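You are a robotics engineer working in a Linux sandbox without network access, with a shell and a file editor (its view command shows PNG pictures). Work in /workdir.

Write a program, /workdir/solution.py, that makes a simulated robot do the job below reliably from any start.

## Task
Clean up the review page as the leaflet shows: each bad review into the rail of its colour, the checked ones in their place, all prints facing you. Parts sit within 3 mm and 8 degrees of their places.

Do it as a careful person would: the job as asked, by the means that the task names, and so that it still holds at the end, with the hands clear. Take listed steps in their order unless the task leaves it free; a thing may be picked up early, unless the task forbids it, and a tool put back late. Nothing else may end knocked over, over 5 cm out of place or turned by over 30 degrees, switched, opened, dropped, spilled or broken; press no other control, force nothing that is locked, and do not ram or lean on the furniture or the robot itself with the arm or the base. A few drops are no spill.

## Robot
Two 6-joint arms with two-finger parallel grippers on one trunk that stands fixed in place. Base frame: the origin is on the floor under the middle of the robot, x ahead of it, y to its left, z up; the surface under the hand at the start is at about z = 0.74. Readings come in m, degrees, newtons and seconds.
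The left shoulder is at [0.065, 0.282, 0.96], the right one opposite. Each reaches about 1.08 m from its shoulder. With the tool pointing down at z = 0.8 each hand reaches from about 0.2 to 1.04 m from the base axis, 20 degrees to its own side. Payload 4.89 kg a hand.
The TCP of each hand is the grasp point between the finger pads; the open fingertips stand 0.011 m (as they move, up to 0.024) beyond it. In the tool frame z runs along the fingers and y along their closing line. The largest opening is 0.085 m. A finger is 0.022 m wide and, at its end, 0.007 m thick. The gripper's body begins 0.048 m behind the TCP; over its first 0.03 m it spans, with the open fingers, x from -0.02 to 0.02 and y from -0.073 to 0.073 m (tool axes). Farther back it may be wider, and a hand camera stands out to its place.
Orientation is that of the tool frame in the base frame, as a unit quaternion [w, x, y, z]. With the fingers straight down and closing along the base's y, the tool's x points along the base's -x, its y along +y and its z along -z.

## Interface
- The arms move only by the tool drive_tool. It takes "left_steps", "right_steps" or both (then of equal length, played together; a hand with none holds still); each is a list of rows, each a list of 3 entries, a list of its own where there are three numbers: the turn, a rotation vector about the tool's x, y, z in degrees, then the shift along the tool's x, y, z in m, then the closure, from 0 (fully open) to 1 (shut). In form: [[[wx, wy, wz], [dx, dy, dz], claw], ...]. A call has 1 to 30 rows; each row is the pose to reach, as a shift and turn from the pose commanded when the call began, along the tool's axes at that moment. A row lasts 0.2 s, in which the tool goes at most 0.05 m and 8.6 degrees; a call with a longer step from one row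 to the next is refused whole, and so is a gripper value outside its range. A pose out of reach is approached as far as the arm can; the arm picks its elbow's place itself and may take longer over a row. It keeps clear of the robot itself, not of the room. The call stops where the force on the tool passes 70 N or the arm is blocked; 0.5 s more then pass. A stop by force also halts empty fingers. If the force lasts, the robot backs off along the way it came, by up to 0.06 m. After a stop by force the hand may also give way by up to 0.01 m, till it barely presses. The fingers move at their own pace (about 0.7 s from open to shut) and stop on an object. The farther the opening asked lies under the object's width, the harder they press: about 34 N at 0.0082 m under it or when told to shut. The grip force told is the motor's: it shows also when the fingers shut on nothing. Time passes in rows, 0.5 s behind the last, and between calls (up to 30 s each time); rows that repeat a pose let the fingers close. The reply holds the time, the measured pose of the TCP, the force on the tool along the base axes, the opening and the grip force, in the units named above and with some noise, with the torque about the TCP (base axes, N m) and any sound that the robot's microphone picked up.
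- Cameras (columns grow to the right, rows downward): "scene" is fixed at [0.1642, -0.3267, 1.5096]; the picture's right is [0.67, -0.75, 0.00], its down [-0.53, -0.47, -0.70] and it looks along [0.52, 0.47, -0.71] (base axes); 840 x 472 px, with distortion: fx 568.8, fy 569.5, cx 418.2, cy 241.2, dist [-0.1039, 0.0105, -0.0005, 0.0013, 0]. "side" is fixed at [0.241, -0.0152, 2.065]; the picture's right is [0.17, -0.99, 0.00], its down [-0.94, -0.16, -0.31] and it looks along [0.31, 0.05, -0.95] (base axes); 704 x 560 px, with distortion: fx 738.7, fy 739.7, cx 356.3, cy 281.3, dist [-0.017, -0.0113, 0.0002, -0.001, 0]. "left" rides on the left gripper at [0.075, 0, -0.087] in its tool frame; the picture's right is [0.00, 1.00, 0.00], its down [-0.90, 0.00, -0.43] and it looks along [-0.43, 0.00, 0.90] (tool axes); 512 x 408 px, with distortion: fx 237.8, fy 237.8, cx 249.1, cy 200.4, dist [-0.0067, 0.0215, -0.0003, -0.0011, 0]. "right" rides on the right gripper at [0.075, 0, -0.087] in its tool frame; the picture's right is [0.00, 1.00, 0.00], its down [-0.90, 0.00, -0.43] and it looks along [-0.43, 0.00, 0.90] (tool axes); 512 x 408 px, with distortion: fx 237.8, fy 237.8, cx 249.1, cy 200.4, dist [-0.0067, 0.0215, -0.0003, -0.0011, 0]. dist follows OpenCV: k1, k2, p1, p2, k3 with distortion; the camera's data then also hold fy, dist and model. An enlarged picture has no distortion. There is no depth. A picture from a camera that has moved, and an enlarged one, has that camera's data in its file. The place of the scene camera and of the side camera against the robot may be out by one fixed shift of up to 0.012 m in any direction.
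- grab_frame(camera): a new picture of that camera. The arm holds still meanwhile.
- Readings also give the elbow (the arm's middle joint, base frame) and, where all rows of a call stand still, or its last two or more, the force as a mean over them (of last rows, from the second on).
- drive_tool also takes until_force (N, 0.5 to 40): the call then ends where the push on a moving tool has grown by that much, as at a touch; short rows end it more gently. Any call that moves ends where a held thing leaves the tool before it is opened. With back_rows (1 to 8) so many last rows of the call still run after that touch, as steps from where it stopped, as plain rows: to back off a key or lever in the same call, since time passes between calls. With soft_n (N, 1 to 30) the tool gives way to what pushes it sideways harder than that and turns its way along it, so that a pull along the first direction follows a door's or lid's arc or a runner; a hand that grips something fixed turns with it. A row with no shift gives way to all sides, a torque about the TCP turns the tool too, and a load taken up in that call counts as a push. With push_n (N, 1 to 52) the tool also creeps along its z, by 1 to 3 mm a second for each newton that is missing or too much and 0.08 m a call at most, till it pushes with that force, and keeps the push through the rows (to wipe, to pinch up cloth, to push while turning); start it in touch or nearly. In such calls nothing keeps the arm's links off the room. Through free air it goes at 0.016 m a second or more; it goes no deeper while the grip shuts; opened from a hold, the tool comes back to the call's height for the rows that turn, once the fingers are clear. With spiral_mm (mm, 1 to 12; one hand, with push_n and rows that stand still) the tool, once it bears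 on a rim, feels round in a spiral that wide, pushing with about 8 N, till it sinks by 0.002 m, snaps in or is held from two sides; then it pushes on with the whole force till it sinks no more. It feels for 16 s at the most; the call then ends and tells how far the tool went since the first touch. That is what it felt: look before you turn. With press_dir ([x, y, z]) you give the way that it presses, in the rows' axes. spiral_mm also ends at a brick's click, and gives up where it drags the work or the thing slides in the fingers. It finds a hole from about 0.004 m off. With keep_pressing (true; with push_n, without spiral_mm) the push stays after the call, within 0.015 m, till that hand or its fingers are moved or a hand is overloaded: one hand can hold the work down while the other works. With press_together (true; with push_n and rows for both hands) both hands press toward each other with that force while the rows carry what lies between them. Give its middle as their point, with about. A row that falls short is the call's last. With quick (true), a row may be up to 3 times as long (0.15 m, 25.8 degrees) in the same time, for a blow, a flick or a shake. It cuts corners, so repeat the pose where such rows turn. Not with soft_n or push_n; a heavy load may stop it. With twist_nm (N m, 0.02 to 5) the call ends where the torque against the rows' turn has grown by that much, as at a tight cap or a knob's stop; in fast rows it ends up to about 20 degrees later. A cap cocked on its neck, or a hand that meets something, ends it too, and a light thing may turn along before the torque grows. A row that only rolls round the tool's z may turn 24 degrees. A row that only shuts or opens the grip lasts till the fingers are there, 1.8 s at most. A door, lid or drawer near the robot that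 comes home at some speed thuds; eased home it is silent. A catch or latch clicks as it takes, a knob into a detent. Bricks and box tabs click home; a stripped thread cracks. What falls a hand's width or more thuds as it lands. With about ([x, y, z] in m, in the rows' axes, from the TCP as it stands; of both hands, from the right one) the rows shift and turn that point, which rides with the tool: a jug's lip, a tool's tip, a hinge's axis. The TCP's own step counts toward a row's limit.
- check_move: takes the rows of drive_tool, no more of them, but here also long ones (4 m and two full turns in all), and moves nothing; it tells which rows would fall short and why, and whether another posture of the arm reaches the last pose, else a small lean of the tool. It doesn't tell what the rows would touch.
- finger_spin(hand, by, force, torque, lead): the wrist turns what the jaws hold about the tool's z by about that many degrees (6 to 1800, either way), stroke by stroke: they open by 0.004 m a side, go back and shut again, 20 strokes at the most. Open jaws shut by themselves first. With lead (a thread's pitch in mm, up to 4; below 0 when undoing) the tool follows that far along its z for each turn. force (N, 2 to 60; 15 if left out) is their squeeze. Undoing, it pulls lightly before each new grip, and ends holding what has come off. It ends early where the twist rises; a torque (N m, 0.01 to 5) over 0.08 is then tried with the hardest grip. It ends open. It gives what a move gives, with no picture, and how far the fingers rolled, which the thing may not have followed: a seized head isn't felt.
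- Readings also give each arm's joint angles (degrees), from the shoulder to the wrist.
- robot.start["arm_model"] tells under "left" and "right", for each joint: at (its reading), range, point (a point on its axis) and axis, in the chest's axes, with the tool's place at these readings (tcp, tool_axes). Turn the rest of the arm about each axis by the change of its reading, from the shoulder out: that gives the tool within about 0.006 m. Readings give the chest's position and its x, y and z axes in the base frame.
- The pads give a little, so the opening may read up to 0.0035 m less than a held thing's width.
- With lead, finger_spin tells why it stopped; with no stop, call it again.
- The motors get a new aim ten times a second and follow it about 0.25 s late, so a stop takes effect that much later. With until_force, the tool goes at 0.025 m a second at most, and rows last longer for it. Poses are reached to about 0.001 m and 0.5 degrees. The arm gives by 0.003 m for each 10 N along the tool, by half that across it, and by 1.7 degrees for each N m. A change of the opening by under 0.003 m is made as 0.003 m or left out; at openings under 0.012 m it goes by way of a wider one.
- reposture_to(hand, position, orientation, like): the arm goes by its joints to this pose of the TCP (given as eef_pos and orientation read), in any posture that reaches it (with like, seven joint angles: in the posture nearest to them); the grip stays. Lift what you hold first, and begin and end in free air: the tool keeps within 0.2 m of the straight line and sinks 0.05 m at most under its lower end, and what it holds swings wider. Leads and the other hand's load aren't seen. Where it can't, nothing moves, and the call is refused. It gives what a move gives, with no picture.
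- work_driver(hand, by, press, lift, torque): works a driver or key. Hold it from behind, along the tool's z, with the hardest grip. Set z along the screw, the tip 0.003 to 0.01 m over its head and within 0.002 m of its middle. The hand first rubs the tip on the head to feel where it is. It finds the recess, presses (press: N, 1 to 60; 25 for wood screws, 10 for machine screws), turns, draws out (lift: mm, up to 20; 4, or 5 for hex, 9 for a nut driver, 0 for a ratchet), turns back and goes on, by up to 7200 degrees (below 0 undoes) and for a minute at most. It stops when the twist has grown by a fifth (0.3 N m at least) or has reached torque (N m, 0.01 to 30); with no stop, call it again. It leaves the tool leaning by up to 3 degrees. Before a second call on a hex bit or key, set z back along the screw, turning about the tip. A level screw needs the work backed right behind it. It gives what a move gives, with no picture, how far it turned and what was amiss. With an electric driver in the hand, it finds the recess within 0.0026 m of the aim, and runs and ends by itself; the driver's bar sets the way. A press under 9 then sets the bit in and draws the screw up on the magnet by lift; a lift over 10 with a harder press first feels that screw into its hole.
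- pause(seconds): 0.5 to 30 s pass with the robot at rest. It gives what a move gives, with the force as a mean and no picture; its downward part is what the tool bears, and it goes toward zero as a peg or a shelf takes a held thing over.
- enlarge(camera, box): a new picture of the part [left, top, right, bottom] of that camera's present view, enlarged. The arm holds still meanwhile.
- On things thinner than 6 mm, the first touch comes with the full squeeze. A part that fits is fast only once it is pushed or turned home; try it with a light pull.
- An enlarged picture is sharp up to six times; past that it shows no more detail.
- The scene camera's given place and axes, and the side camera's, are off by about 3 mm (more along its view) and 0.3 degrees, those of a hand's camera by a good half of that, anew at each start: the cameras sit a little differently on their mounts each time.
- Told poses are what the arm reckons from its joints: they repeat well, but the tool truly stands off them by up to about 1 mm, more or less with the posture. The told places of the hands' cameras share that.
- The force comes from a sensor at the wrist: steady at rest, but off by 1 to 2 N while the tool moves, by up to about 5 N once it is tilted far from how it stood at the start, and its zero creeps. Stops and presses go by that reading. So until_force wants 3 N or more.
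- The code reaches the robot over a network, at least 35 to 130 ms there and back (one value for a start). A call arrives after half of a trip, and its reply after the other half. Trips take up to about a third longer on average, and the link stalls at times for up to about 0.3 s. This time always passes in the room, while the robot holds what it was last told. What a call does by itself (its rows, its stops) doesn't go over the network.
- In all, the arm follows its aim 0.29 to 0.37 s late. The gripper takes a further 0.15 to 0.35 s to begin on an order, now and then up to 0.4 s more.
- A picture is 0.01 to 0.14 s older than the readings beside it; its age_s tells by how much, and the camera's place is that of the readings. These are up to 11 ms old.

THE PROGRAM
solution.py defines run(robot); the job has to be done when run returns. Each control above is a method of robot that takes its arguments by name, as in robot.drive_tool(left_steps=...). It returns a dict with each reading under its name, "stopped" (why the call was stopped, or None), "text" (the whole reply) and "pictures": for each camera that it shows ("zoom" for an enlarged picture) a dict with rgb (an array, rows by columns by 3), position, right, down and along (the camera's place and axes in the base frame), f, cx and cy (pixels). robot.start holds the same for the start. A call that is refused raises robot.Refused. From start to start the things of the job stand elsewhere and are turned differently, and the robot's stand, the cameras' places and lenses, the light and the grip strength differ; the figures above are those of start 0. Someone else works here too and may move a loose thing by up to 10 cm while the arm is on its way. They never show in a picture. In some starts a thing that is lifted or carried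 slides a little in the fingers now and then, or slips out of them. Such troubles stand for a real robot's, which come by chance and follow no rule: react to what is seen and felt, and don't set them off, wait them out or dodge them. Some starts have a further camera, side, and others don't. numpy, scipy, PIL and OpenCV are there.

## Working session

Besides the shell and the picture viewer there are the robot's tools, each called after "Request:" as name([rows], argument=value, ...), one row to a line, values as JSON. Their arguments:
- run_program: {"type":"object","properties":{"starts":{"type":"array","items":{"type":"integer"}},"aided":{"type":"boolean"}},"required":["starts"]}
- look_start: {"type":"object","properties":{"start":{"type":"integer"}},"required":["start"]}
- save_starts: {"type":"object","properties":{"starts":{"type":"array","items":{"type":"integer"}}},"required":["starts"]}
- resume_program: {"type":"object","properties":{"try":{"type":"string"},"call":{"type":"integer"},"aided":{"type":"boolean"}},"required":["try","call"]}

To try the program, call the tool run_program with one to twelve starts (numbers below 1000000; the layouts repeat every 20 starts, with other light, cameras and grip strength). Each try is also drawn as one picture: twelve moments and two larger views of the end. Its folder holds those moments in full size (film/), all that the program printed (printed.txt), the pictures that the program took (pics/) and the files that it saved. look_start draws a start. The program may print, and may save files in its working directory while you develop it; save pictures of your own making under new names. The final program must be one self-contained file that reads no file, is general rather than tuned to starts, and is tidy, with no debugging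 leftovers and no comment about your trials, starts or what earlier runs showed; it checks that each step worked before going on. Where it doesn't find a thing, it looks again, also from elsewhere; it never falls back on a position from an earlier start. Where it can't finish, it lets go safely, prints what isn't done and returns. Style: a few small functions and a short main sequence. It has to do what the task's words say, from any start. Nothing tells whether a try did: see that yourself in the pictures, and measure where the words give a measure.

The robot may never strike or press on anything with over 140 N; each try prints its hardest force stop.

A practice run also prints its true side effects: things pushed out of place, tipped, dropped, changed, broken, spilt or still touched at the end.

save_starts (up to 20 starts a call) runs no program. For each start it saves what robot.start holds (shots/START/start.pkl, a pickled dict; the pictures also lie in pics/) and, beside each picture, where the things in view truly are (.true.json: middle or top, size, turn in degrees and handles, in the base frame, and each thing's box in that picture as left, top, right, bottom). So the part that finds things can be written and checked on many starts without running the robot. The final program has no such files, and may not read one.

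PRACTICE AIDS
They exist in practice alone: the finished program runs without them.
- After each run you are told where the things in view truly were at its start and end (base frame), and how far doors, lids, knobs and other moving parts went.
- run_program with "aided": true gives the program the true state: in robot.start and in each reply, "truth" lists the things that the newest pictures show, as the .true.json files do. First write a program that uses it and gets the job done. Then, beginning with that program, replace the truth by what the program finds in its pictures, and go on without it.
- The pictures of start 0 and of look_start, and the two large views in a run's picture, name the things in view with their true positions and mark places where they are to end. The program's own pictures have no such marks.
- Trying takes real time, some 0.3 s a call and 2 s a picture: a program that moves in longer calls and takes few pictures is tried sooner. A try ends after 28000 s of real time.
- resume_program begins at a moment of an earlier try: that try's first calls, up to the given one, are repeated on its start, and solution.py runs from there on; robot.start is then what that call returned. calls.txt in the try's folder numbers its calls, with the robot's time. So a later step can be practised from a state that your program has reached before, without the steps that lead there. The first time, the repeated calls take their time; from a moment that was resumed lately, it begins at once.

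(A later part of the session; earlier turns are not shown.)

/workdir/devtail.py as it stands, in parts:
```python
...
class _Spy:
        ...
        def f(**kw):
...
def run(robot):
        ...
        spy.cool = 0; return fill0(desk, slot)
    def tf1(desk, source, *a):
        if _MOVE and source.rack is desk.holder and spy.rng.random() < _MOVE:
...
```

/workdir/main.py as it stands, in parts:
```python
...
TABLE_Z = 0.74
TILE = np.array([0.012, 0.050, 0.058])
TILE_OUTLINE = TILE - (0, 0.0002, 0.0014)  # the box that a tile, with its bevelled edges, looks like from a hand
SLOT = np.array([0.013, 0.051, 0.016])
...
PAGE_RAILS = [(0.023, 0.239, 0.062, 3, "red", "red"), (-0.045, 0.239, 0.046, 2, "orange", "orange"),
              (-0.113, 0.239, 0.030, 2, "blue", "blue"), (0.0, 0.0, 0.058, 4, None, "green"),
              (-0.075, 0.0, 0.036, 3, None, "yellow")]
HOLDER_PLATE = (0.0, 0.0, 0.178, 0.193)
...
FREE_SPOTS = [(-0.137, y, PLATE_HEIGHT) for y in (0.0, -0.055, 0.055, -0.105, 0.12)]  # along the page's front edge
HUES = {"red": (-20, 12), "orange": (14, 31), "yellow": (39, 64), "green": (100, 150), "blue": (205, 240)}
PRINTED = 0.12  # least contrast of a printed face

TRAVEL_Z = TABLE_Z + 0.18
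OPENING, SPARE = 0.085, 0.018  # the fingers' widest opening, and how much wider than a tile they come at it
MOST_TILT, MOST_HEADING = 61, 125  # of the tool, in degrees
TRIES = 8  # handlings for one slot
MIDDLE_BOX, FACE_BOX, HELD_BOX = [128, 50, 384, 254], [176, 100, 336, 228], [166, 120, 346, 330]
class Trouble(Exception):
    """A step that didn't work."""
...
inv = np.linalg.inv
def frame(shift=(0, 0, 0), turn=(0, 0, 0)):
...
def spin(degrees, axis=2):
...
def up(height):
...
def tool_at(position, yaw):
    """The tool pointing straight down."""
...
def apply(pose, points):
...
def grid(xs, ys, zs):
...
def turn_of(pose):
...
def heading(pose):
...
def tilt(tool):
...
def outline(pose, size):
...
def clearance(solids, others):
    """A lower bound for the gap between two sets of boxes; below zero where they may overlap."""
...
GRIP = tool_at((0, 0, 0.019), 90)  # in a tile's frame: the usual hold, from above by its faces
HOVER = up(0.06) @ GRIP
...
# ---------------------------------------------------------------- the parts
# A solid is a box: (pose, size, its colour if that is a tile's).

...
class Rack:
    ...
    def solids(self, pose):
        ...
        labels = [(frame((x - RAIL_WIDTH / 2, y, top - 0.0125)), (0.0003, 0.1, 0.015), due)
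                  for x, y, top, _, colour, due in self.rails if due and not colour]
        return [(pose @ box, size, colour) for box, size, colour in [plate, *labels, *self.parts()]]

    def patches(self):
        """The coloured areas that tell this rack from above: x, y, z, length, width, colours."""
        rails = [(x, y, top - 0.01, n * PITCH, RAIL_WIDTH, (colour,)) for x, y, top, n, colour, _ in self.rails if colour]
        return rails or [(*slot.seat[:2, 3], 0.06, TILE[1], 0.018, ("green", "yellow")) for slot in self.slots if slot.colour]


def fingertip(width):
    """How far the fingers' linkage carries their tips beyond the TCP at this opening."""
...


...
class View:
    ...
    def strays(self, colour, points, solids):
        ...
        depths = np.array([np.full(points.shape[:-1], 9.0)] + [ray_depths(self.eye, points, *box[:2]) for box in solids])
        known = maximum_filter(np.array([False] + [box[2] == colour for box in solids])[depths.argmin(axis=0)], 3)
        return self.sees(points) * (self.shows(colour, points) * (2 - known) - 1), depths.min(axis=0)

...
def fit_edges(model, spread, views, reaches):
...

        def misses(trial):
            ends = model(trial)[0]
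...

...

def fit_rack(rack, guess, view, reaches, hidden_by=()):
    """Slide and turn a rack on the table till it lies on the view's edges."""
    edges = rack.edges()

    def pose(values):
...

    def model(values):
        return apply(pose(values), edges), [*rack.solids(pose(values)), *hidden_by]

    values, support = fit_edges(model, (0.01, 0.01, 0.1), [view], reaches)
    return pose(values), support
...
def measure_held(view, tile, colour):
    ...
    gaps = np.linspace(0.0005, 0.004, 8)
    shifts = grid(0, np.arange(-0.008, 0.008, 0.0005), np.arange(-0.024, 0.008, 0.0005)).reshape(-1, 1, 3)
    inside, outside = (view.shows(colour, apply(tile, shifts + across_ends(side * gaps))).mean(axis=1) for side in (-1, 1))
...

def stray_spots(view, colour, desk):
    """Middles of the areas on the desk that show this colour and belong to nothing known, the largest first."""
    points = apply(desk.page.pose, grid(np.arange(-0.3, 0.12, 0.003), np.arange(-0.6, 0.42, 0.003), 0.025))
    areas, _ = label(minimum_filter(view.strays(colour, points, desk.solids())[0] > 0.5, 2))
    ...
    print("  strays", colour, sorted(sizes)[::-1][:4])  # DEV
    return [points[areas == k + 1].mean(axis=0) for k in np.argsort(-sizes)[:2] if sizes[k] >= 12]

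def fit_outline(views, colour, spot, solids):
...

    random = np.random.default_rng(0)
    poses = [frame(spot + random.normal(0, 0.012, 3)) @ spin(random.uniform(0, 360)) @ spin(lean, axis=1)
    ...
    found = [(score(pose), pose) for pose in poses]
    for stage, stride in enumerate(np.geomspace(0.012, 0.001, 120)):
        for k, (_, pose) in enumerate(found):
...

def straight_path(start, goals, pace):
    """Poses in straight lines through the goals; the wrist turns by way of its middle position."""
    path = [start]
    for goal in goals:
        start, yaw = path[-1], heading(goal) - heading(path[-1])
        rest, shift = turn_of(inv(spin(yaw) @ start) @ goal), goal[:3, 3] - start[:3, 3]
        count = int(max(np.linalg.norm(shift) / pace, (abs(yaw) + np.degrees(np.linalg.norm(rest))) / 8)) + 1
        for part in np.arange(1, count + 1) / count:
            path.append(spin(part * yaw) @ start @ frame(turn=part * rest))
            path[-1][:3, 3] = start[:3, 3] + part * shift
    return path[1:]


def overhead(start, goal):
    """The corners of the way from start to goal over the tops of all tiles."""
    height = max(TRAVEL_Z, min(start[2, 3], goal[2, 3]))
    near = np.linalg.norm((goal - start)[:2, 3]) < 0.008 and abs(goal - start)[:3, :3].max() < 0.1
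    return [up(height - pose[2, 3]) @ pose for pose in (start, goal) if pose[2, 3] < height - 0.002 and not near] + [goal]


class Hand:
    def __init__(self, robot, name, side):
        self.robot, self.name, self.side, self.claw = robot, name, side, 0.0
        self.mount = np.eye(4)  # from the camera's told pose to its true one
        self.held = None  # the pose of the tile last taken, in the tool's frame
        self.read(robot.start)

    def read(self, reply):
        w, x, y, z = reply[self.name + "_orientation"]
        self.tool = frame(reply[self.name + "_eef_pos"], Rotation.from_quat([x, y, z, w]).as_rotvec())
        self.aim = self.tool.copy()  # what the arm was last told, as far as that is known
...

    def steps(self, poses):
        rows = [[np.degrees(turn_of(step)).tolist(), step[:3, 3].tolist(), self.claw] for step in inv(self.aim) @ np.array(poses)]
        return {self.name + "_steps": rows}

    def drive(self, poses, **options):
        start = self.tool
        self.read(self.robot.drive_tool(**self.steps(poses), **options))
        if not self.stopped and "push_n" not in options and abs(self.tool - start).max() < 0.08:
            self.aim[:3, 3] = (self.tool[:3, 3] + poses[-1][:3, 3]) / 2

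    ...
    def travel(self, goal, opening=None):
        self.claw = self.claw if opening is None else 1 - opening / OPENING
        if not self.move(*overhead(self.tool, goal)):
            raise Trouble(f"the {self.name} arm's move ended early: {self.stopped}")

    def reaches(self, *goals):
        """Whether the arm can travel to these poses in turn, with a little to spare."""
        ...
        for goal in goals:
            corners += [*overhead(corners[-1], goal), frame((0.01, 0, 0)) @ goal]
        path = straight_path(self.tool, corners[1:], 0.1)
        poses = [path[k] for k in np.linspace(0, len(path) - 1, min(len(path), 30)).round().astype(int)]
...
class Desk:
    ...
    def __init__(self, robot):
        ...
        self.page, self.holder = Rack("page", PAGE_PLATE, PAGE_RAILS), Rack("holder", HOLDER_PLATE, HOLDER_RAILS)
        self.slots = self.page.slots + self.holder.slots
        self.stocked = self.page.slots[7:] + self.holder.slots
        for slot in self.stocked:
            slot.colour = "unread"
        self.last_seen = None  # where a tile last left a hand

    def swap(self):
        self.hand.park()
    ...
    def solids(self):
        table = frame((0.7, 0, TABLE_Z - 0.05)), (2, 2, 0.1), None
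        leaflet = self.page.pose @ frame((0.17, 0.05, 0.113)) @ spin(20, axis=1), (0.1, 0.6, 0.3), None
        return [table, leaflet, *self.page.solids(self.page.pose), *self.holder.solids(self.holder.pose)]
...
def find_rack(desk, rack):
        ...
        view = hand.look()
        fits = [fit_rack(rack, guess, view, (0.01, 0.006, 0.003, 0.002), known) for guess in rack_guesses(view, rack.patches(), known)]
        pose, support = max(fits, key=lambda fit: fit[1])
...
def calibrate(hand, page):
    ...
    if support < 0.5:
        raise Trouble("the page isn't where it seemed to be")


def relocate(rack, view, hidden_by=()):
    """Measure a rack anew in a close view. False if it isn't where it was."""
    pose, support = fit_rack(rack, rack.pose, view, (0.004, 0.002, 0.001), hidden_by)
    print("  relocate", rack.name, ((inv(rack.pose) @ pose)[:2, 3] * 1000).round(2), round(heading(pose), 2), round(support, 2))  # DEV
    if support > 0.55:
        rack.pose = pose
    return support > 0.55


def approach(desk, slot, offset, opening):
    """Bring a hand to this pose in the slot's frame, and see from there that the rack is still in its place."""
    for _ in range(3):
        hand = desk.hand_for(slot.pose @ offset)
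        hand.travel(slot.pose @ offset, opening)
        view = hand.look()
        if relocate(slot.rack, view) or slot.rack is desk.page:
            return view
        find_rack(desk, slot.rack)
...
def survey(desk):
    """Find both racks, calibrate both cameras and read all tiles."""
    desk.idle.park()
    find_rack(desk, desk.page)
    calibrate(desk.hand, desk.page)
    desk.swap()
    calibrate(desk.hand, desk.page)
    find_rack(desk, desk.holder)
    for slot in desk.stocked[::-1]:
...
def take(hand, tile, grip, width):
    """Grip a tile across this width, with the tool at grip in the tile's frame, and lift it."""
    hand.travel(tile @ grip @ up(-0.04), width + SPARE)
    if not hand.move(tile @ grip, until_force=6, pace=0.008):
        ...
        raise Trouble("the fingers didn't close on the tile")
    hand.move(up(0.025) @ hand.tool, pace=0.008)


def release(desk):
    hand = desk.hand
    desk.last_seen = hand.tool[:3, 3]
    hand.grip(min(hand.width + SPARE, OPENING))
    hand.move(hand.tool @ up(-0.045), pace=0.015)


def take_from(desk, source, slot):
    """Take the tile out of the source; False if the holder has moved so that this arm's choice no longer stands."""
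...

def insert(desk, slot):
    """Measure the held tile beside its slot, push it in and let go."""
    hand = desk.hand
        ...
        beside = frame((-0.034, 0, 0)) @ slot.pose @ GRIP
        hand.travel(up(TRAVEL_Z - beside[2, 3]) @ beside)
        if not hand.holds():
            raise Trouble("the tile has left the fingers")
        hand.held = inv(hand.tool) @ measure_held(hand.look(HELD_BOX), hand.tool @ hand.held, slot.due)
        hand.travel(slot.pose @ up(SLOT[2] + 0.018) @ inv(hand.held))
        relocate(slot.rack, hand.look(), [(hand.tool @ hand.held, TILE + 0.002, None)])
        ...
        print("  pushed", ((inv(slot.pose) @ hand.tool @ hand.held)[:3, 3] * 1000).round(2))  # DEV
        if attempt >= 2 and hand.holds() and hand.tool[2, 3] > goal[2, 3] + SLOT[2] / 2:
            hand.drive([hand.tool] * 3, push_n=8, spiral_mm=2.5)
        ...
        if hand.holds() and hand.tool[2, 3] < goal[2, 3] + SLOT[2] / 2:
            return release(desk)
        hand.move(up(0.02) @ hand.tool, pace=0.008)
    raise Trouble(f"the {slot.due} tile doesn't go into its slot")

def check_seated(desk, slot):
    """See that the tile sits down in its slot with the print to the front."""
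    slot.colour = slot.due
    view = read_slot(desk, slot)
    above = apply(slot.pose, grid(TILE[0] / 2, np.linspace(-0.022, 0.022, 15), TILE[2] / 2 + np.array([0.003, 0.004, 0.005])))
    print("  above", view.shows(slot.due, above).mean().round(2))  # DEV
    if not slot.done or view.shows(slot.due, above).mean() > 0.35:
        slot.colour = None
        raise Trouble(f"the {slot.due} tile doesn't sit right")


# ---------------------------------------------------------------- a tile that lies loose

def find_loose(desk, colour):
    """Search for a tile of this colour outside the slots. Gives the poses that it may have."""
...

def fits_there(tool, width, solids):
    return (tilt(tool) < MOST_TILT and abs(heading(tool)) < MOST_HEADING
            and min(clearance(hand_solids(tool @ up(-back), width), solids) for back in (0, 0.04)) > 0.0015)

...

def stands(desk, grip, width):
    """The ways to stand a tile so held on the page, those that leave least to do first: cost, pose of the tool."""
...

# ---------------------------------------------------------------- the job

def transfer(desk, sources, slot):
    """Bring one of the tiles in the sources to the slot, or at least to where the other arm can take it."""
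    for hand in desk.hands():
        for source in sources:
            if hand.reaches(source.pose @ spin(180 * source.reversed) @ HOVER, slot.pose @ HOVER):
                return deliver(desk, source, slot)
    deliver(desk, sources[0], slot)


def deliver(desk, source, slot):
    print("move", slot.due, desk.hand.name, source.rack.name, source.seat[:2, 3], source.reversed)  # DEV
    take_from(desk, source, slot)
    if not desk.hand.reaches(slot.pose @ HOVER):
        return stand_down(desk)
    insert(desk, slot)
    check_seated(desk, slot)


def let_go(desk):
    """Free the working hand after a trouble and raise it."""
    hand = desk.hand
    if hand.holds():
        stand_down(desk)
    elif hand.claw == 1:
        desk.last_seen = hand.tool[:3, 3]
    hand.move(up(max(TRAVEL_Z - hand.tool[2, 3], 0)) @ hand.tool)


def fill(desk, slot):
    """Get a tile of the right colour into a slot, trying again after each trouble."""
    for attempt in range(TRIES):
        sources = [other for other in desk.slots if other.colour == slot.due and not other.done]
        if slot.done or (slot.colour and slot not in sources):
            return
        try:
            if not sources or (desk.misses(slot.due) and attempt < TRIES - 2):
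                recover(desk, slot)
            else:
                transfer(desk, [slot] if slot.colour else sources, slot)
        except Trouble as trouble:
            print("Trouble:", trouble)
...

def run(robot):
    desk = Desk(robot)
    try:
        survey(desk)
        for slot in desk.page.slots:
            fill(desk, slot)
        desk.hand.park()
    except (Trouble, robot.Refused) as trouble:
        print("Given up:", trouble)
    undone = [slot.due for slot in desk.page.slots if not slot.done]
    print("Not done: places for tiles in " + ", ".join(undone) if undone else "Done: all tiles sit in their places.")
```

```bash
cd /workdir && cat > /tmp/edit.py <<'E'
s=open('main.py').read()
def rep(a,b,n=1):
    global s
    assert s.count(a)==n,(a,s.count(a)); s=s.replace(a,b)
def between(a,b,new):
    global s
    i=s.index(a); j=s.index(b,i); s=s[:i]+new+s[j:]
rep('TILE - (0, 0.0002, 0.0014)','TILE - (0, 0.0009, 0.0012)')
rep('4, None, "green")','4, "wood", "green")'); rep('3, None, "yellow")','3, "wood", "yellow")')
rep('''PRINTED = 0.12''','''MAY_SHOW = {"wood": ("orange", "yellow"), "drawings": tuple(HUES)}  # besides things of the colour itself
PRINTED = 0.12''')
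rep('TRAVEL_Z = TABLE_Z + 0.18','TRAVEL_Z = TABLE_Z + 0.185')
rep('TRIES = 8  # handlings for one slot','HANDLINGS, TROUBLES = 16, 7  # at most, for one slot')
rep('# A solid is a box: (pose, size, its colour if that is a tile\'s).','# A solid is a box: (pose, size, its colour or finish if that can be taken for a tile\'s).')
rep('if due and not colour]','if colour == "wood"]')
rep('in self.rails if colour]\n        return rails or','in self.rails if colour in HUES]\n        return rails or')
rep('''def fingertip(width):''','''class Leaflet:
    """A card that leans back, placed by the middle of its lower edge; its drawings begin above a blank strip."""
    lean, width, length, strip = spin(35, axis=1), 0.42, 0.32, 0.028

    def __init__(self):
        self.pose = None

    def edges(self):
        return outline(self.lean @ up(self.length / 2) @ spin(90, axis=1), (self.length, self.width))

    def solids(self, pose):
        return [(pose @ self.lean @ frame((0.002, 0, (low + high) / 2)), (0.004, self.width, high - low), finish)
                for low, high, finish in ((0, self.strip, None), (self.strip, self.length, "drawings"))]


def fingertip(width):''')
rep('''        known = maximum_filter(np.array([False] + [box[2] == colour for box in solids])[depths.argmin(axis=0)], 3)
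''','''        alike = np.array([False] + [colour in MAY_SHOW.get(finish, [finish]) for _, _, finish in solids])
        known = maximum_filter(alike[depths.argmin(axis=0)], 3)
''')
rep('''def fit_rack(rack, guess, view, reaches, hidden_by=()):
    """Slide and turn a rack on the table till it lies on the view's edges."""
    edges = rack.edges()
''','''def fit_on_table(thing, guess, views, reaches, hidden_by=()):
    """Slide and turn a rack or the leaflet till it lies on the views' edges."""
    edges = thing.edges()
''')
rep('[*rack.solids(pose(values)), *hidden_by]','[*thing.solids(pose(values)), *hidden_by]')
rep('(0.01, 0.01, 0.1), [view], reaches)','(0.01, 0.01, 0.1), views, reaches)')
rep('fit_rack(rack, guess, view, (0.01','fit_on_table(rack, guess, [view], (0.01')
rep('fit_rack(rack, rack.pose, view,','fit_on_table(rack, rack.pose, [view],')
rep('np.arange(-0.024, 0.008, 0.0005)','np.arange(-0.03, 0.008, 0.0005)')
rep('''def stray_spots(''','''def misfit(view, tile, hidden_by):
    """By how far (m) and how much (degrees) a tile is off this seat, which it may not have sunk into."""
    spread = (0.001, 0.002, 0.004, 0.03, 0.03, 0.03)
    fits = [fit_tile(tile @ up(lift), spread, [view], (0.003, 0.002, 0.001), hidden_by) for lift in (0, 0.005, 0.01, SLOT[2])]
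    off = inv(tile) @ max(fits, key=lambda fit: fit[1])[0]
    print("  misfit", (off[:3, 3] * 1000).round(1), np.degrees(turn_of(off)).round(1), np.round([f[1] for f in fits], 2))  # DEV
    return np.linalg.norm(off[:3, 3]), np.degrees(np.linalg.norm(turn_of(off)))


def stray_spots(''')
rep('np.arange(-0.3, 0.12, 0.003), np.arange(-0.6, 0.42, 0.003), 0.025','np.arange(-0.33, 0.33, 0.003), np.arange(-0.55, 0.48, 0.003), 0.025')
rep('''for k in np.argsort(-sizes)[:2] if sizes[k] >= 12]''','''for k in np.argsort(-sizes)[:4] if 12 <= sizes[k] < 1200]''')
between('''    random = np.random.default_rng(0)''','''    for stage, stride''','''    random = np.random.default_rng()
    poses = [frame((*random.normal(spot[:2], 0.02), TABLE_Z + random.triangular(0, 0.02, 0.14)))
             @ spin(random.uniform(0, 360)) @ spin(lean, axis=1) for lean in 150 * [0, 0, 30, 60, 90, 90]]
    found = sorted(((score(pose), pose) for pose in poses), key=lambda item: -item[0])[:72]
''')
between('def straight_path(','class Hand:','''def straight_path(start, goals, pace):
    """Poses in straight lines through the goals; the wrist turns by way of its middle position."""
    path = [start]
    for goal in goals:
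        start, yaw = path[-1], heading(goal) - heading(path[-1])
        rest, shift = turn_of(inv(spin(yaw) @ start) @ goal), goal[:3, 3] - start[:3, 3]
        count = int(max(np.linalg.norm(shift) / pace, (abs(yaw) + np.degrees(np.linalg.norm(rest))) / 8) + 0.99)
        for part in np.arange(1, count + 1) / count:
            path.append(spin(part * yaw) @ start @ frame(turn=part * rest))
            path[-1][:3, 3] = start[:3, 3] + part * shift
    return path[1:] or [goals[-1]]


def overhead(start, goal, obstacles):
    """The corners of a way from start to goal over the tops of all tiles, if need be in front of the obstacles.

    Gives them and whether that way is clear."""
    if np.linalg.norm((goal - start)[:2, 3]) < 0.008 and abs(goal - start)[:3, :3].max() < 0.1:
        return [goal], True
    height = max(TRAVEL_Z, min(start[2, 3], goal[2, 3]))
    tops = [up(max(height - pose[2, 3], 0)) @ pose for pose in (start, goal)]
    for back in (0, 0.1, 0.2):
        corners = [tops[0], *(frame((-back, 0, 0)) @ top for top in tops), tops[1]]
        room = [box for pose in straight_path(tops[0], corners, 0.03) for box in hand_solids(pose, TILE[1])]
        if not obstacles or clearance(room, obstacles) > 0.005:
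            return corners + [goal], True
    return corners + [goal], False


''')
rep('''        self.held = None  # the pose''','''        self.obstacles = []  # what stands higher than the hand travels
        self.held = None  # the pose''')
between('    def steps(self','    def drive(','''    def steps(self, poses):
        rows, last = [], np.zeros(3)
        for step in inv(self.aim) @ np.array(poses):
            turn = np.degrees(turn_of(step))
            last = turn if np.linalg.norm(turn - last) < 180 else turn * (1 - 360 / np.linalg.norm(turn))
            rows.append([last.tolist(), step[:3, 3].tolist(), self.claw])
        return {self.name + "_steps": rows}

''')
rep('self.move(*overhead(self.tool, goal))','self.move(*overhead(self.tool, goal, self.obstacles)[0])')
rep('''            corners += [*overhead(corners[-1], goal), frame((0.01, 0, 0)) @ goal]
''','''            way, clear = overhead(corners[-1], goal, self.obstacles)
            if not clear:
                return False
            corners += [*way, frame((0.005, 0, 0)) @ goal, goal]
''')
rep('''        self.slots = self.page.slots + self.holder.slots
''','''        self.leaflet = Leaflet()
        self.slots = self.page.slots + self.holder.slots
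''')
rep('''        self.last_seen = None  # where a tile last left a hand
''','''        self.last_seen = None  # where a tile last left a hand
        self.failed = []  # poses of the tool in which a loose tile couldn't be taken
''')
between('''        leaflet = self.page.pose @''','''    def misses''','''        return [table] + [box for thing in (self.leaflet, self.page, self.holder) for box in thing.solids(thing.pose)]

''')
rep('''        raise Trouble("the page isn't where it seemed to be")
''','''        raise Trouble("the page isn't where it seemed to be")
    return views[::2]


def find_leaflet(desk, views):
    """Place the leaflet behind the page where its bright card stands out best from the table."""
    leaflet, page = desk.leaflet, desk.page.solids(desk.page.pose)
    rims = [np.concatenate([grid(0, np.linspace(-0.19, 0.19, 12), -out),
                            *grid(0, np.array([-1, 1]) * (leaflet.width / 2 + out), np.linspace(0.02, 0.12, 6))])
            for out in (-0.007, 0.009)]
    guesses = [desk.page.pose @ frame((x, y, 0)) @ spin(yaw) for x, y, yaw in itertools.product(
        np.arange(0.06, 0.2, 0.01), np.arange(-0.12, 0.2, 0.012), range(-18, 19, 3))]
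    points, score = np.array([apply(guess @ leaflet.lean, rims) for guess in guesses]), 0
    for view in views:
        inside, outside = view.sample(view.rgb.min(axis=2), view.project(points)).swapaxes(0, 1)
        score = score + (view.sees(points).all(axis=1) * np.clip(inside - outside, -25, 25)).sum(axis=1)
    leaflet.pose, support = fit_on_table(leaflet, guesses[score.argmax()], views, (0.008, 0.005, 0.003), page)
    print("leaflet", (leaflet.pose @ frame((0.0935, 0, 0)))[:2, 3].round(3), round(heading(leaflet.pose), 1), round(support, 2))  # DEV
    desk.hand.obstacles = desk.idle.obstacles = leaflet.solids(leaflet.pose)
''')
rep('''    calibrate(desk.hand, desk.page)
    desk.swap()
    calibrate(desk.hand, desk.page)
''','''    views = calibrate(desk.hand, desk.page)
    desk.swap()
    find_leaflet(desk, views + calibrate(desk.hand, desk.page))
''')
rep('"""Find both racks, calibrate','"""Find the racks and the leaflet, calibrate')
rep('hand.travel(tile @ grip @ up(-0.04), width + SPARE)','hand.travel(tile @ grip @ up(-APPROACH), width + SPARE)')
rep('''MOST_TILT, MOST''','''APPROACH = 0.05  # the last stretch to a grip, along the fingers
MOST_TILT, MOST''')
rep('''    hand.move(up(0.025) @ hand.tool, pace=0.008)


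def release''','''    hand.move(up(0.025) @ hand.tool, pace=0.008)


def release''')
rep('hand.move(hand.tool @ up(-0.045), pace=0.015)','hand.move(hand.tool @ up(-APPROACH), pace=0.015)')
between('def take_from(','def insert(','''def take_from(desk, source):
    """Take the tile out of a slot, the hand turned so that it holds the print on the usual side."""
    flip = spin(180 * source.reversed)
    view = approach(desk, source, flip @ HOVER, TILE[0] + SPARE)
    desk.last_seen = source.pose[:3, 3]
    if colour_of(view, source.pose) != source.colour:
        source.colour = None
        raise Trouble("the tile has left its slot")
    take(desk.hand, source.pose @ flip, GRIP, TILE[0])
    source.colour = None


''')
rep('''        hand.travel(up(TRAVEL_Z - beside[2, 3]) @ beside)
        if not hand.holds():
            raise Trouble("the tile has left the fingers")
''','''        hand.carry(up(TRAVEL_Z - beside[2, 3]) @ beside)
''')
rep('hand.travel(slot.pose @ up(SLOT[2] + 0.018) @ inv(hand.held))','hand.carry(slot.pose @ up(SLOT[2] + 0.018) @ inv(hand.held))')
rep('''    def reaches(self''','''    def carry(self, goal):
        if self.holds():
            self.travel(goal)
        if not self.holds():
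            raise Trouble("the tile has left the fingers")

    def reaches(self''')
rep('if attempt >= 2 and','if attempt and')
between('def check_seated(','# ---------------------------------------------------------------- a tile that lies loose','''def check_seated(desk, slot):
    """See that the tile sits down in its slot with the print to the front."""
    slot.colour = slot.due
    view = read_slot(desk, slot)
    done, slot.colour = slot.done, None
    distance, angle = misfit(view, slot.pose, desk.solids())
    if not done or distance > 0.003 or angle > 8:
        raise Trouble(f"the {slot.due} tile doesn't sit right")
    slot.colour = slot.due


''')
between('def find_loose(','def fits_there','''def search_views(desk):
    """Views of the table: from close by where a tile was last seen, then from farther up, by whichever arm reaches."""
    places = [(desk.last_seen[:2] - (0.02, 0), 0.04, (90, -90))] if desk.last_seen is not None else []
    places += [(desk.page.pose[:2, 3] + (x, y), height, yaws) for x, y, height, yaws in (
        (-0.06, 0.24, 0.08, (-90, 90)), (-0.06, 0.0, 0.08, (90, -90)), (-0.06, -0.27, 0.08, (-90, 90)),
        (0.04, -0.36, 0.16, (0, -45)), (0.04, 0.42, 0.16, (0, 45)), (-0.1, 0.1, 0.22, (0, 90, -90)))]
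    poses = [tool_at((*place, TRAVEL_Z + height), yaw) for place, height, yaws in places for yaw in yaws]
    for _ in desk.hands():
        left_over = []
        for pose in poses:
            if desk.hand.reaches(pose):
                desk.hand.travel(pose, OPENING)
                yield desk.hand.look()
            else:
                left_over.append(pose)
        poses = left_over


def look_round(desk, spot):
    """Enlarged views of a spot from up to three sides."""
    views = []
    for hand in desk.hands():
        for yaw in (90, 0, -90, -45, 45):
            poses = (tool_at((*spot[:2], TRAVEL_Z), yaw) @ frame((back, 0, 0)) for back in (0.08, 0.16))
            for pose in itertools.islice(filter(hand.reaches, poses), 1):
                hand.travel(pose, OPENING)
                column, row = hand.look().project(spot).round()
                views.append(hand.look([int(column - 85), int(row - 68), int(column + 85), int(row + 68)]))
            if len(views) == 3:
                return views
    return views


def find_loose(desk, colour):
    """Search for a tile of this colour outside the slots. Gives the poses that it may have."""
    solids, examined = desk.solids(), []
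    for view in search_views(desk):
        for spot in stray_spots(view, colour, desk):
            if any(np.linalg.norm(spot - other) < 0.025 for other in examined):
                continue
            examined.append(spot)
            views = look_round(desk, spot)
            if len(views) < 2:
                continue
            tile, share = fit_outline(views, colour, spot, solids)
            rough = tile  # DEV
            tile, support = fit_tile(tile, 3 * [0.004] + 3 * [0.1], views, (0.004, 0.002, 0.001, 0.001), solids)
            print("  loose", colour, spot.round(3), tile[:3, 3].round(4), tile[:3, :3].T.round(2).tolist(), round(share, 2), round(support, 2), ((inv(rough) @ tile)[:3, 3] * 1000).round(1), np.degrees(turn_of(inv(rough) @ tile)).round(1))  # DEV
            if share > 0.4 and support > 0.4:
                desk.last_seen = tile[:3, 3]
                return ways_round(views, tile, solids)
    raise Trouble(f"a {colour} tile can't be found")


''')
rep('for back in (0, 0.04)) > 0.0015','for back in (0, APPROACH)) > 0.0015')
between('def stands(','# ---------------------------------------------------------------- the job','''def rests(desk, grip, width):
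    """The ways to put a tile so held down on the page, those that leave least to do first: cost, pose of the tool."""
    ways, solids = [], desk.solids()
    sides = [spin(90 * quarters, axis=0) for quarters in range(4)] + [spin(90, axis=1), spin(-90, axis=1)]
    for side, yaw, (rank, spot) in itertools.product(sides, range(-150, 181, 30), enumerate(FREE_SPOTS)):
        tile = desk.page.pose @ frame(spot) @ up(abs(side[2, :3]) @ TILE / 2) @ spin(yaw) @ side
        if abs(side[2, 0]) > 0.5:  # lying flat, it is best taken up again with its top to the front
            cost = 450 + 100 * tile[0, 2]
        else:  # standing, its print should be in sight and the usual hold within the wrist's range
            cost = 100 * (1 - side[2, 2]) + 60 * (yaw < -90 or yaw > 30) + abs(yaw) / 30
        ways.append((cost + rank + max(tilt(tile @ grip) - 40, 0), tile @ grip))
    return (way for way in sorted(ways, key=lambda way: way[0]) if fits_there(way[1], width, solids))


def put_down(desk):
    """Put the held tile on a free spot of the page, as nearly upright as its hold allows."""
    hand = desk.hand
    ways = itertools.islice(rests(desk, inv(hand.held), hand.width), 30)
    goal = next((tool for _, tool in ways if hand.reaches(tool)), None)
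    if goal is None:
        raise Trouble("there is no place to put the tile down")
    print("  stand", goal[:3, 3].round(3), round(heading(goal)), round(tilt(goal)))  # DEV
    hand.carry(up(0.035) @ goal)
    hand.move(up(-0.008) @ goal, until_force=4, pace=0.003)
    print("  stood", ((hand.tool - goal)[:3, 3] * 1000).round(1), hand.width)  # DEV
    release(desk)


def plans_for(desk, tiles, slot):
    """What can be done with a loose tile, the best first: cost, tile, grip, width, where the tool goes with it."""
    plans, solids = [], desk.solids()
    if len(tiles) == 1 and fits_there(tiles[0] @ GRIP, TILE[0], solids):
        plans.append((-100, tiles[0], GRIP, TILE[0], slot.pose @ HOVER))
    for tile in tiles:
        for grip, width, bearing in grips_on(tile, solids):
            for cost, rest in itertools.islice(rests(desk, grip, width), 2):
                plans.append((cost + max(tilt(tile @ grip) - 40, 0) - 40 * bearing, tile, grip, width, rest))
    return sorted(plans, key=lambda plan: plan[0] + 250 * sum(abs(plan[1] @ plan[2] - tool).max() < 0.1 for tool in desk.failed))


def recover(desk, slot):
    """Bring a loose tile into its slot, or else put it down so that it is easier to take."""
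    tiles = find_loose(desk, slot.due)
    if len(tiles) == 1 and abs(tiles[0] - slot.pose)[:3, 3].max() < 0.002 and abs(tiles[0] - slot.pose).max() < 0.07:
        slot.colour, slot.reversed = slot.due, False
        return
    plans = plans_for(desk, tiles, slot)
    print("  plans", len(plans))  # DEV
    for first in range(0, len(plans), 25):
        for hand in desk.hands():
            for cost, tile, grip, width, goal in plans[first:first + 25]:
                if hand.reaches(tile @ grip, goal):
                    print("  turn", round(cost), width, round(heading(tile @ grip)), round(tilt(tile @ grip)), grip[:3, 3].round(3))  # DEV
                    desk.failed.append(tile @ grip)
                    take(hand, tile, grip, width)
                    desk.failed.clear()
                    return insert(desk, slot) if grip is GRIP else put_down(desk)
    raise Trouble("the loose tile can't be gripped where it lies")


''')
rep('''            return release(desk)
''','''            release(desk)
            return check_seated(desk, slot)
''')
rep('"""Measure the held tile beside its slot, push it in and let go."""','"""Measure the held tile beside its slot, push it in, let go and check it."""')
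between('def transfer(','def run(robot)','''def transfer(desk, sources, slot):
    """Bring one of the tiles in the sources to the slot, or at least to where the other arm can take it."""
    in_reach = (source for hand in desk.hands() for source in sources
                if hand.reaches(source.pose @ spin(180 * source.reversed) @ HOVER, slot.pose @ HOVER))
    source = next(in_reach, sources[0])
    print("move", slot.due, desk.hand.name, source.rack.name, source.seat[:2, 3], source.reversed)  # DEV
    take_from(desk, source)
    if desk.hand.reaches(slot.pose @ HOVER):
        insert(desk, slot)
    else:
        put_down(desk)


def free_hand(desk):
    """Put down what the working hand still holds, or note where it lost a tile."""
    hand = desk.hand
    if hand.holds():
        put_down(desk)
    elif hand.claw == 1:
        desk.last_seen = hand.tool[:3, 3]
        hand.grip(TILE[0] + SPARE)


def fill(desk, slot):
    """Get a tile of the right colour into a slot, trying again after each trouble."""
    troubles = 0
    for _ in range(HANDLINGS):
        sources = [other for other in desk.slots if other.colour == slot.due and not other.done]
        if slot.done or (slot.colour and slot not in sources) or troubles == TROUBLES:
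            return
        try:
            free_hand(desk)
            if not sources or (desk.misses(slot.due) and troubles < TROUBLES - 2):
                recover(desk, slot)
            else:
                transfer(desk, [slot] if slot.colour else sources, slot)
        except Trouble as trouble:
            print("Trouble:", trouble)
            troubles += 1


''')
between('def run(robot)','    undone =','''def run(robot):
    desk = Desk(robot)
    try:
        survey(desk)
        for slot in desk.page.slots:
            fill(desk, slot)
        free_hand(desk)
        desk.hand.park()
    except (Trouble, robot.Refused) as trouble:
        print("Given up:", trouble)
''')
open('main.py','w').write(s)
E
python3 /tmp/edit.py && sed -i 's/def tf1(desk, source, \*a):/def tf1(desk, source, *a):/' devtail.py && python3 -c "import main" && cat > t_leaf.py <<'E'
import main,replay,sys,re,numpy as np,time,pickle
from main import *
class H:
    mount=np.eye(4); width=0.085
for run in sys.argv[1:]:
    F=replay.Fake(run); txt=open(run+'/out.txt').read()
    p=[float(x) for x in re.search(r'calibrate right \[([^\]]*)\]',txt).group(1).split()]
    d=Desk(F); d.page.pose=frame(p)
    zs=[i for i in F.files if 'zoom' in F.files[i]][:6]; views=[]
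    for z in zs:
        r=F.get(z-1); name,pic=next(iter(r['pictures'].items()))
        h=Hand(F,name,1); h.read(next(F.L[j][2] for j in range(z,0,-1) if 'left_width' in F.L[j][2])); views.append(View(pic,h))
    t=time.time(); find_leaflet(d,views)
    tr=next(t for e in F.L for t in e[2].get('truth',[]) if t['name']=='leaflet')
    print('   truth',tr['centre'],tr['yaw']+90,round(time.time()-t,1))
E
python3 t_leaf.py runs/013_* runs/014_*
```

```text
leaflet [0.973 0.114] -6.2 0.49
   truth [0.974, 0.114, 0.873] -6.0 1.8
leaflet [0.829 0.008] -1.6 0.71
   truth [0.829, 0.005, 0.873] -2.0 1.6
leaflet [0.972 0.218] 7.0 0.49
   truth [0.971, 0.219, 0.873] 7.0 1.7
leaflet [0.905 0.002] -12.5 0.58
   truth [0.904, -0.001, 0.873] -13.0 1.4
leaflet [0.811 0.005] -1.6 0.46
   truth [0.811, 0.001, 0.873] -2.0 1.5
leaflet [0.931 0.167] -10.5 0.49
   truth [0.93, 0.168, 0.873] -11.0 1.4
leaflet [0.886 0.029] -5.7 0.4
   truth [0.883, 0.027, 0.873] -6.0 1.3
leaflet [ 0.883 -0.042] 0.1 0.31
   truth [0.881, -0.038, 0.873] 0.0 1.4
```

```bash
cd /workdir && python3 - <<'E'
s=open('main.py').read()
a='''            troubles += 1
'''
s=s.replace(a,a+'''            desk.hand.move(up(max(TRAVEL_Z - desk.hand.tool[2, 3], 0)) @ desk.hand.tool)
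''')
open('main.py','w').write(s)
E
cat > t_plan.py <<'E'
import main,replay,sys,numpy as np,time
from main import *
F=replay.Fake('runs/014_start19'); rng=np.random.default_rng(int(sys.argv[1]))
d=Desk(F); d.page.pose=frame((0.65,0.059,0.74)); d.holder.pose=frame((0.5927,-0.2,0.74))@spin(-5); d.leaflet.pose=frame((0.79,0.03,0.74))@spin(-6)
def settle(S):
    """A crude rest: random tilt, lowered until it touches, then pushed downhill."""
    p=d.page.pose@frame((rng.uniform(-0.17,0.07),rng.uniform(-0.3,0.34),0.15))@frame(turn=Rotation.random(random_state=rng).as_rotvec())
    free=lambda q: clearance([(q,TILE,None)],S)>0
    if not free(p): return None
    for st in np.geomspace(0.006,0.0002,1500):
        q=frame(rng.normal(0,st,3)-(0,0,st))@p@frame(turn=rng.normal(0,st*30,3))
        if q[2,3]<p[2,3] and free(q): p=q
    return p
for n in range(int(sys.argv[2])):
    for s in d.slots: s.colour=('red' if rng.random()<0.55 else None)
    S=d.solids(); p=settle(S)
    if p is None: continue
    loc=inv(d.page.pose)@p; chain=[]; t=time.time(); tile=p
    for k in range(6):
        P=plans_for(d,[tile],d.page.slots[0])
        if not P: chain.append('STUCK'); break
        cost,tl,grip,w,goal=P[0]
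        if grip is GRIP: chain.append('in'); break
        chain.append(f'{cost:.0f}/w{w*1000:.0f}/t{tilt(tl@grip):.0f}/n{len(P)}'); tile=goal@inv(grip)
    print(loc[:3,3].round(3),'up',loc[2,:3].round(1),' '.join(chain),round(time.time()-t),flush=True)
E
(timeout 500 python3 t_plan.py 1 22 > /tmp/a1.txt & timeout 500 python3 t_plan.py 2 22 > /tmp/a2.txt; wait); cat /tmp/a1.txt /tmp/a2.txt
```

```text
[-0.043 -0.002  0.05 ] up [-0.6  0.7 -0.5] STUCK 1
[ 0.043 -0.053  0.014] up [ 1. -0. -0.] 346/w58/t0/n4 7/w50/t45/n20 in 2
[ 0.087 -0.165  0.006] up [-1. -0. -0.] 346/w58/t15/n6 7/w50/t45/n18 in 2
[-0.049  0.127  0.027] up [-0.9  0.  -0.5] STUCK 0
[-0.134 -0.152  0.014] up [ 1.  0. -0.] 115/w58/t30/n14 -24/w12/t45/n41 -39/w12/t30/n34 -39/w12/t30/n34 -39/w12/t30/n34 -39/w12/t30/n34 4
[-0.035 -0.03   0.055] up [-0.9  0.  -0.4] STUCK 0
[ 0.065 -0.147  0.012] up [-1.  -0.   0.2] 346/w50/t12/n2 7/w50/t45/n10 in 2
[0.108 0.304 0.006] up [-1. -0. -0.] 105/w58/t45/n8 78/w58/t15/n24 78/w58/t15/n24 78/w58/t15/n24 78/w58/t15/n24 78/w58/t15/n24 4
[-0.064  0.138  0.014] up [ 1. -0.  0.] STUCK 0
[-0.162  0.341  0.012] up [ 1.   0.2 -0. ] 107/w58/t32/n12 -29/w12/t45/n44 -39/w12/t15/n34 -39/w12/t15/n34 -39/w12/t15/n34 -39/w12/t15/n34 4
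[-0.105 -0.367  0.011] up [-1.   0.  -0.2] 11/w50/t55/n16 -25/w12/t0/n46 -25/w12/t0/n46 -25/w12/t0/n46 -25/w12/t0/n46 -25/w12/t0/n46 5
[ 0.053 -0.002  0.024] up [-0.9 -0.4  0. ] 396/w50/t29/n2 5/w50/t45/n26 in 2
[-0.006  0.311  0.064] up [-1.  -0.2  0.2] -4/w50/t32/n6 in 1
[0.094 0.009 0.006] up [ 1. -0.  0.] 347/w58/t15/n2 11/w50/t45/n16 in 2
[-0.1   -0.306  0.026] up [-0.9 -0.5 -0. ] STUCK 1
[-0.154 -0.016  0.013] up [-1.  -0.2  0.1] 16/w50/t28/n28 in 1
[-0.053  0.13   0.014] up [1. 0. 0.] STUCK 0
[-0.189  0.258  0.006] up [-1.  0. -0.] 105/w58/t45/n12 -29/w12/t45/n34 in 2
[-0.158  0.149  0.014] up [-1. -0.  0.] 111/w58/t48/n10 -29/w12/t45/n22 -39/w12/t15/n34 -39/w12/t15/n34 -39/w12/t15/n34 -39/w12/t15/n34 4
[-0.189  0.243  0.006] up [ 1. -0. -0.] 111/w58/t45/n14 -29/w12/t45/n28 in 2
[-0.027 -0.012  0.033] up [-0.  1. -0.] 85/w58/t15/n2 -29/w12/t45/n34 in 2
[-0.134  0.13   0.014] up [-1.  0. -0.] 346/w58/t15/n12 7/w50/t45/n16 in 2
[-0.088  0.284  0.037] up [-0. -0. -1.] 87/w12/t45/n12 61/w12/t15/n34 61/w12/t15/n34 61/w12/t15/n34 61/w12/t15/n34 61/w12/t15/n34 4
[-0.155 -0.228  0.029] up [0. 0. 1.] -17/w50/t0/n8 in 1
[-0.009  0.164  0.064] up [ 1.  -0.2  0.2] 396/w50/t27/n2 7/w50/t45/n26 in 2
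[ 0.061 -0.309  0.006] up [ 1. -0.  0.] 346/w58/t15/n6 8/w50/t45/n18 in 2
[ 0.065 -0.135  0.013] up [ 1.   0.  -0.2] 201/w50/t32/n8 72/w12/t45/n46 -27/w12/t45/n44 in 3
[0.104 0.058 0.006] up [ 1.  0. -0.] 346/w58/t15/n2 6/w50/t45/n18 in 2
[-0.038  0.066  0.028] up [-0.8  0.6  0. ] 93/w58/t10/n3 -29/w12/t45/n40 -39/w12/t15/n34 -39/w12/t15/n34 -39/w12/t15/n34 -39/w12/t15/n34 4
[-0.012  0.194  0.032] up [-0.6 -0.8  0. ] STUCK 0
[-0.172  0.029  0.011] up [ 1.   0.  -0.2] 76/w50/t39/n16 in 1
[0.057 0.097 0.015] up [ 1.   0.  -0.2] 396/w50/t27/n2 6/w50/t45/n28 in 2
[-0.039  0.221  0.052] up [ 1. -0. -0.] 78/w50/t30/n2 in 1
[-0.153 -0.015  0.014] up [ 1. -0. -0.] 11/w50/t45/n10 in 1
[-0.017 -0.265  0.033] up [-0. -1.  0.] 91/w58/t0/n4 61/w12/t15/n28 -29/w12/t45/n32 -39/w12/t30/n34 -39/w12/t30/n34 -39/w12/t30/n34 5
[-0.1   -0.278  0.034] up [ 0.3  1.  -0. ] 94/w58/t1/n2 78/w58/t15/n24 78/w58/t15/n24 78/w58/t15/n24 78/w58/t15/n24 78/w58/t15/n24 4
[-0.046  0.354  0.013] up [-1.  -0.  -0.2] 10/w50/t55/n10 in 1
[-0.026 -0.234  0.034] up [-1.  0.  0.] 208/w50/t45/n8 73/w12/t45/n22 62/w12/t15/n32 -29/w12/t45/n14 -39/w12/t15/n34 -39/w12/t15/n34 4
[-0.131 -0.001  0.037] up [ 0.4 -0.   0.9] -39/w12/t27/n18 -39/w12/t30/n34 -39/w12/t30/n34 -39/w12/t30/n34 -39/w12/t30/n34 -39/w12/t30/n34 4
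[-0.04  -0.021  0.028] up [ 0.8  0.6 -0. ] 89/w58/t8/n3 -25/w12/t45/n40 in 2
[-0.036 -0.012  0.033] up [ 0. -1. -0.] STUCK 0
[-0.081  0.175  0.033] up [-0.  1. -0.] -11/w12/t45/n14 -25/w12/t0/n40 in 2
[-0.044 -0.087  0.031] up [-0.8  0.6  0.2] 95/w58/t27/n8 -29/w12/t45/n22 -39/w12/t15/n34 -39/w12/t15/n34 -39/w12/t15/n34 -39/w12/t15/n34 4
[0.083 0.033 0.025] up [0. 1. 0.] 61/w12/t30/n28 61/w12/t15/n32 61/w12/t15/n32 61/w12/t15/n32 61/w12/t15/n32 61/w12/t15/n32 4
```

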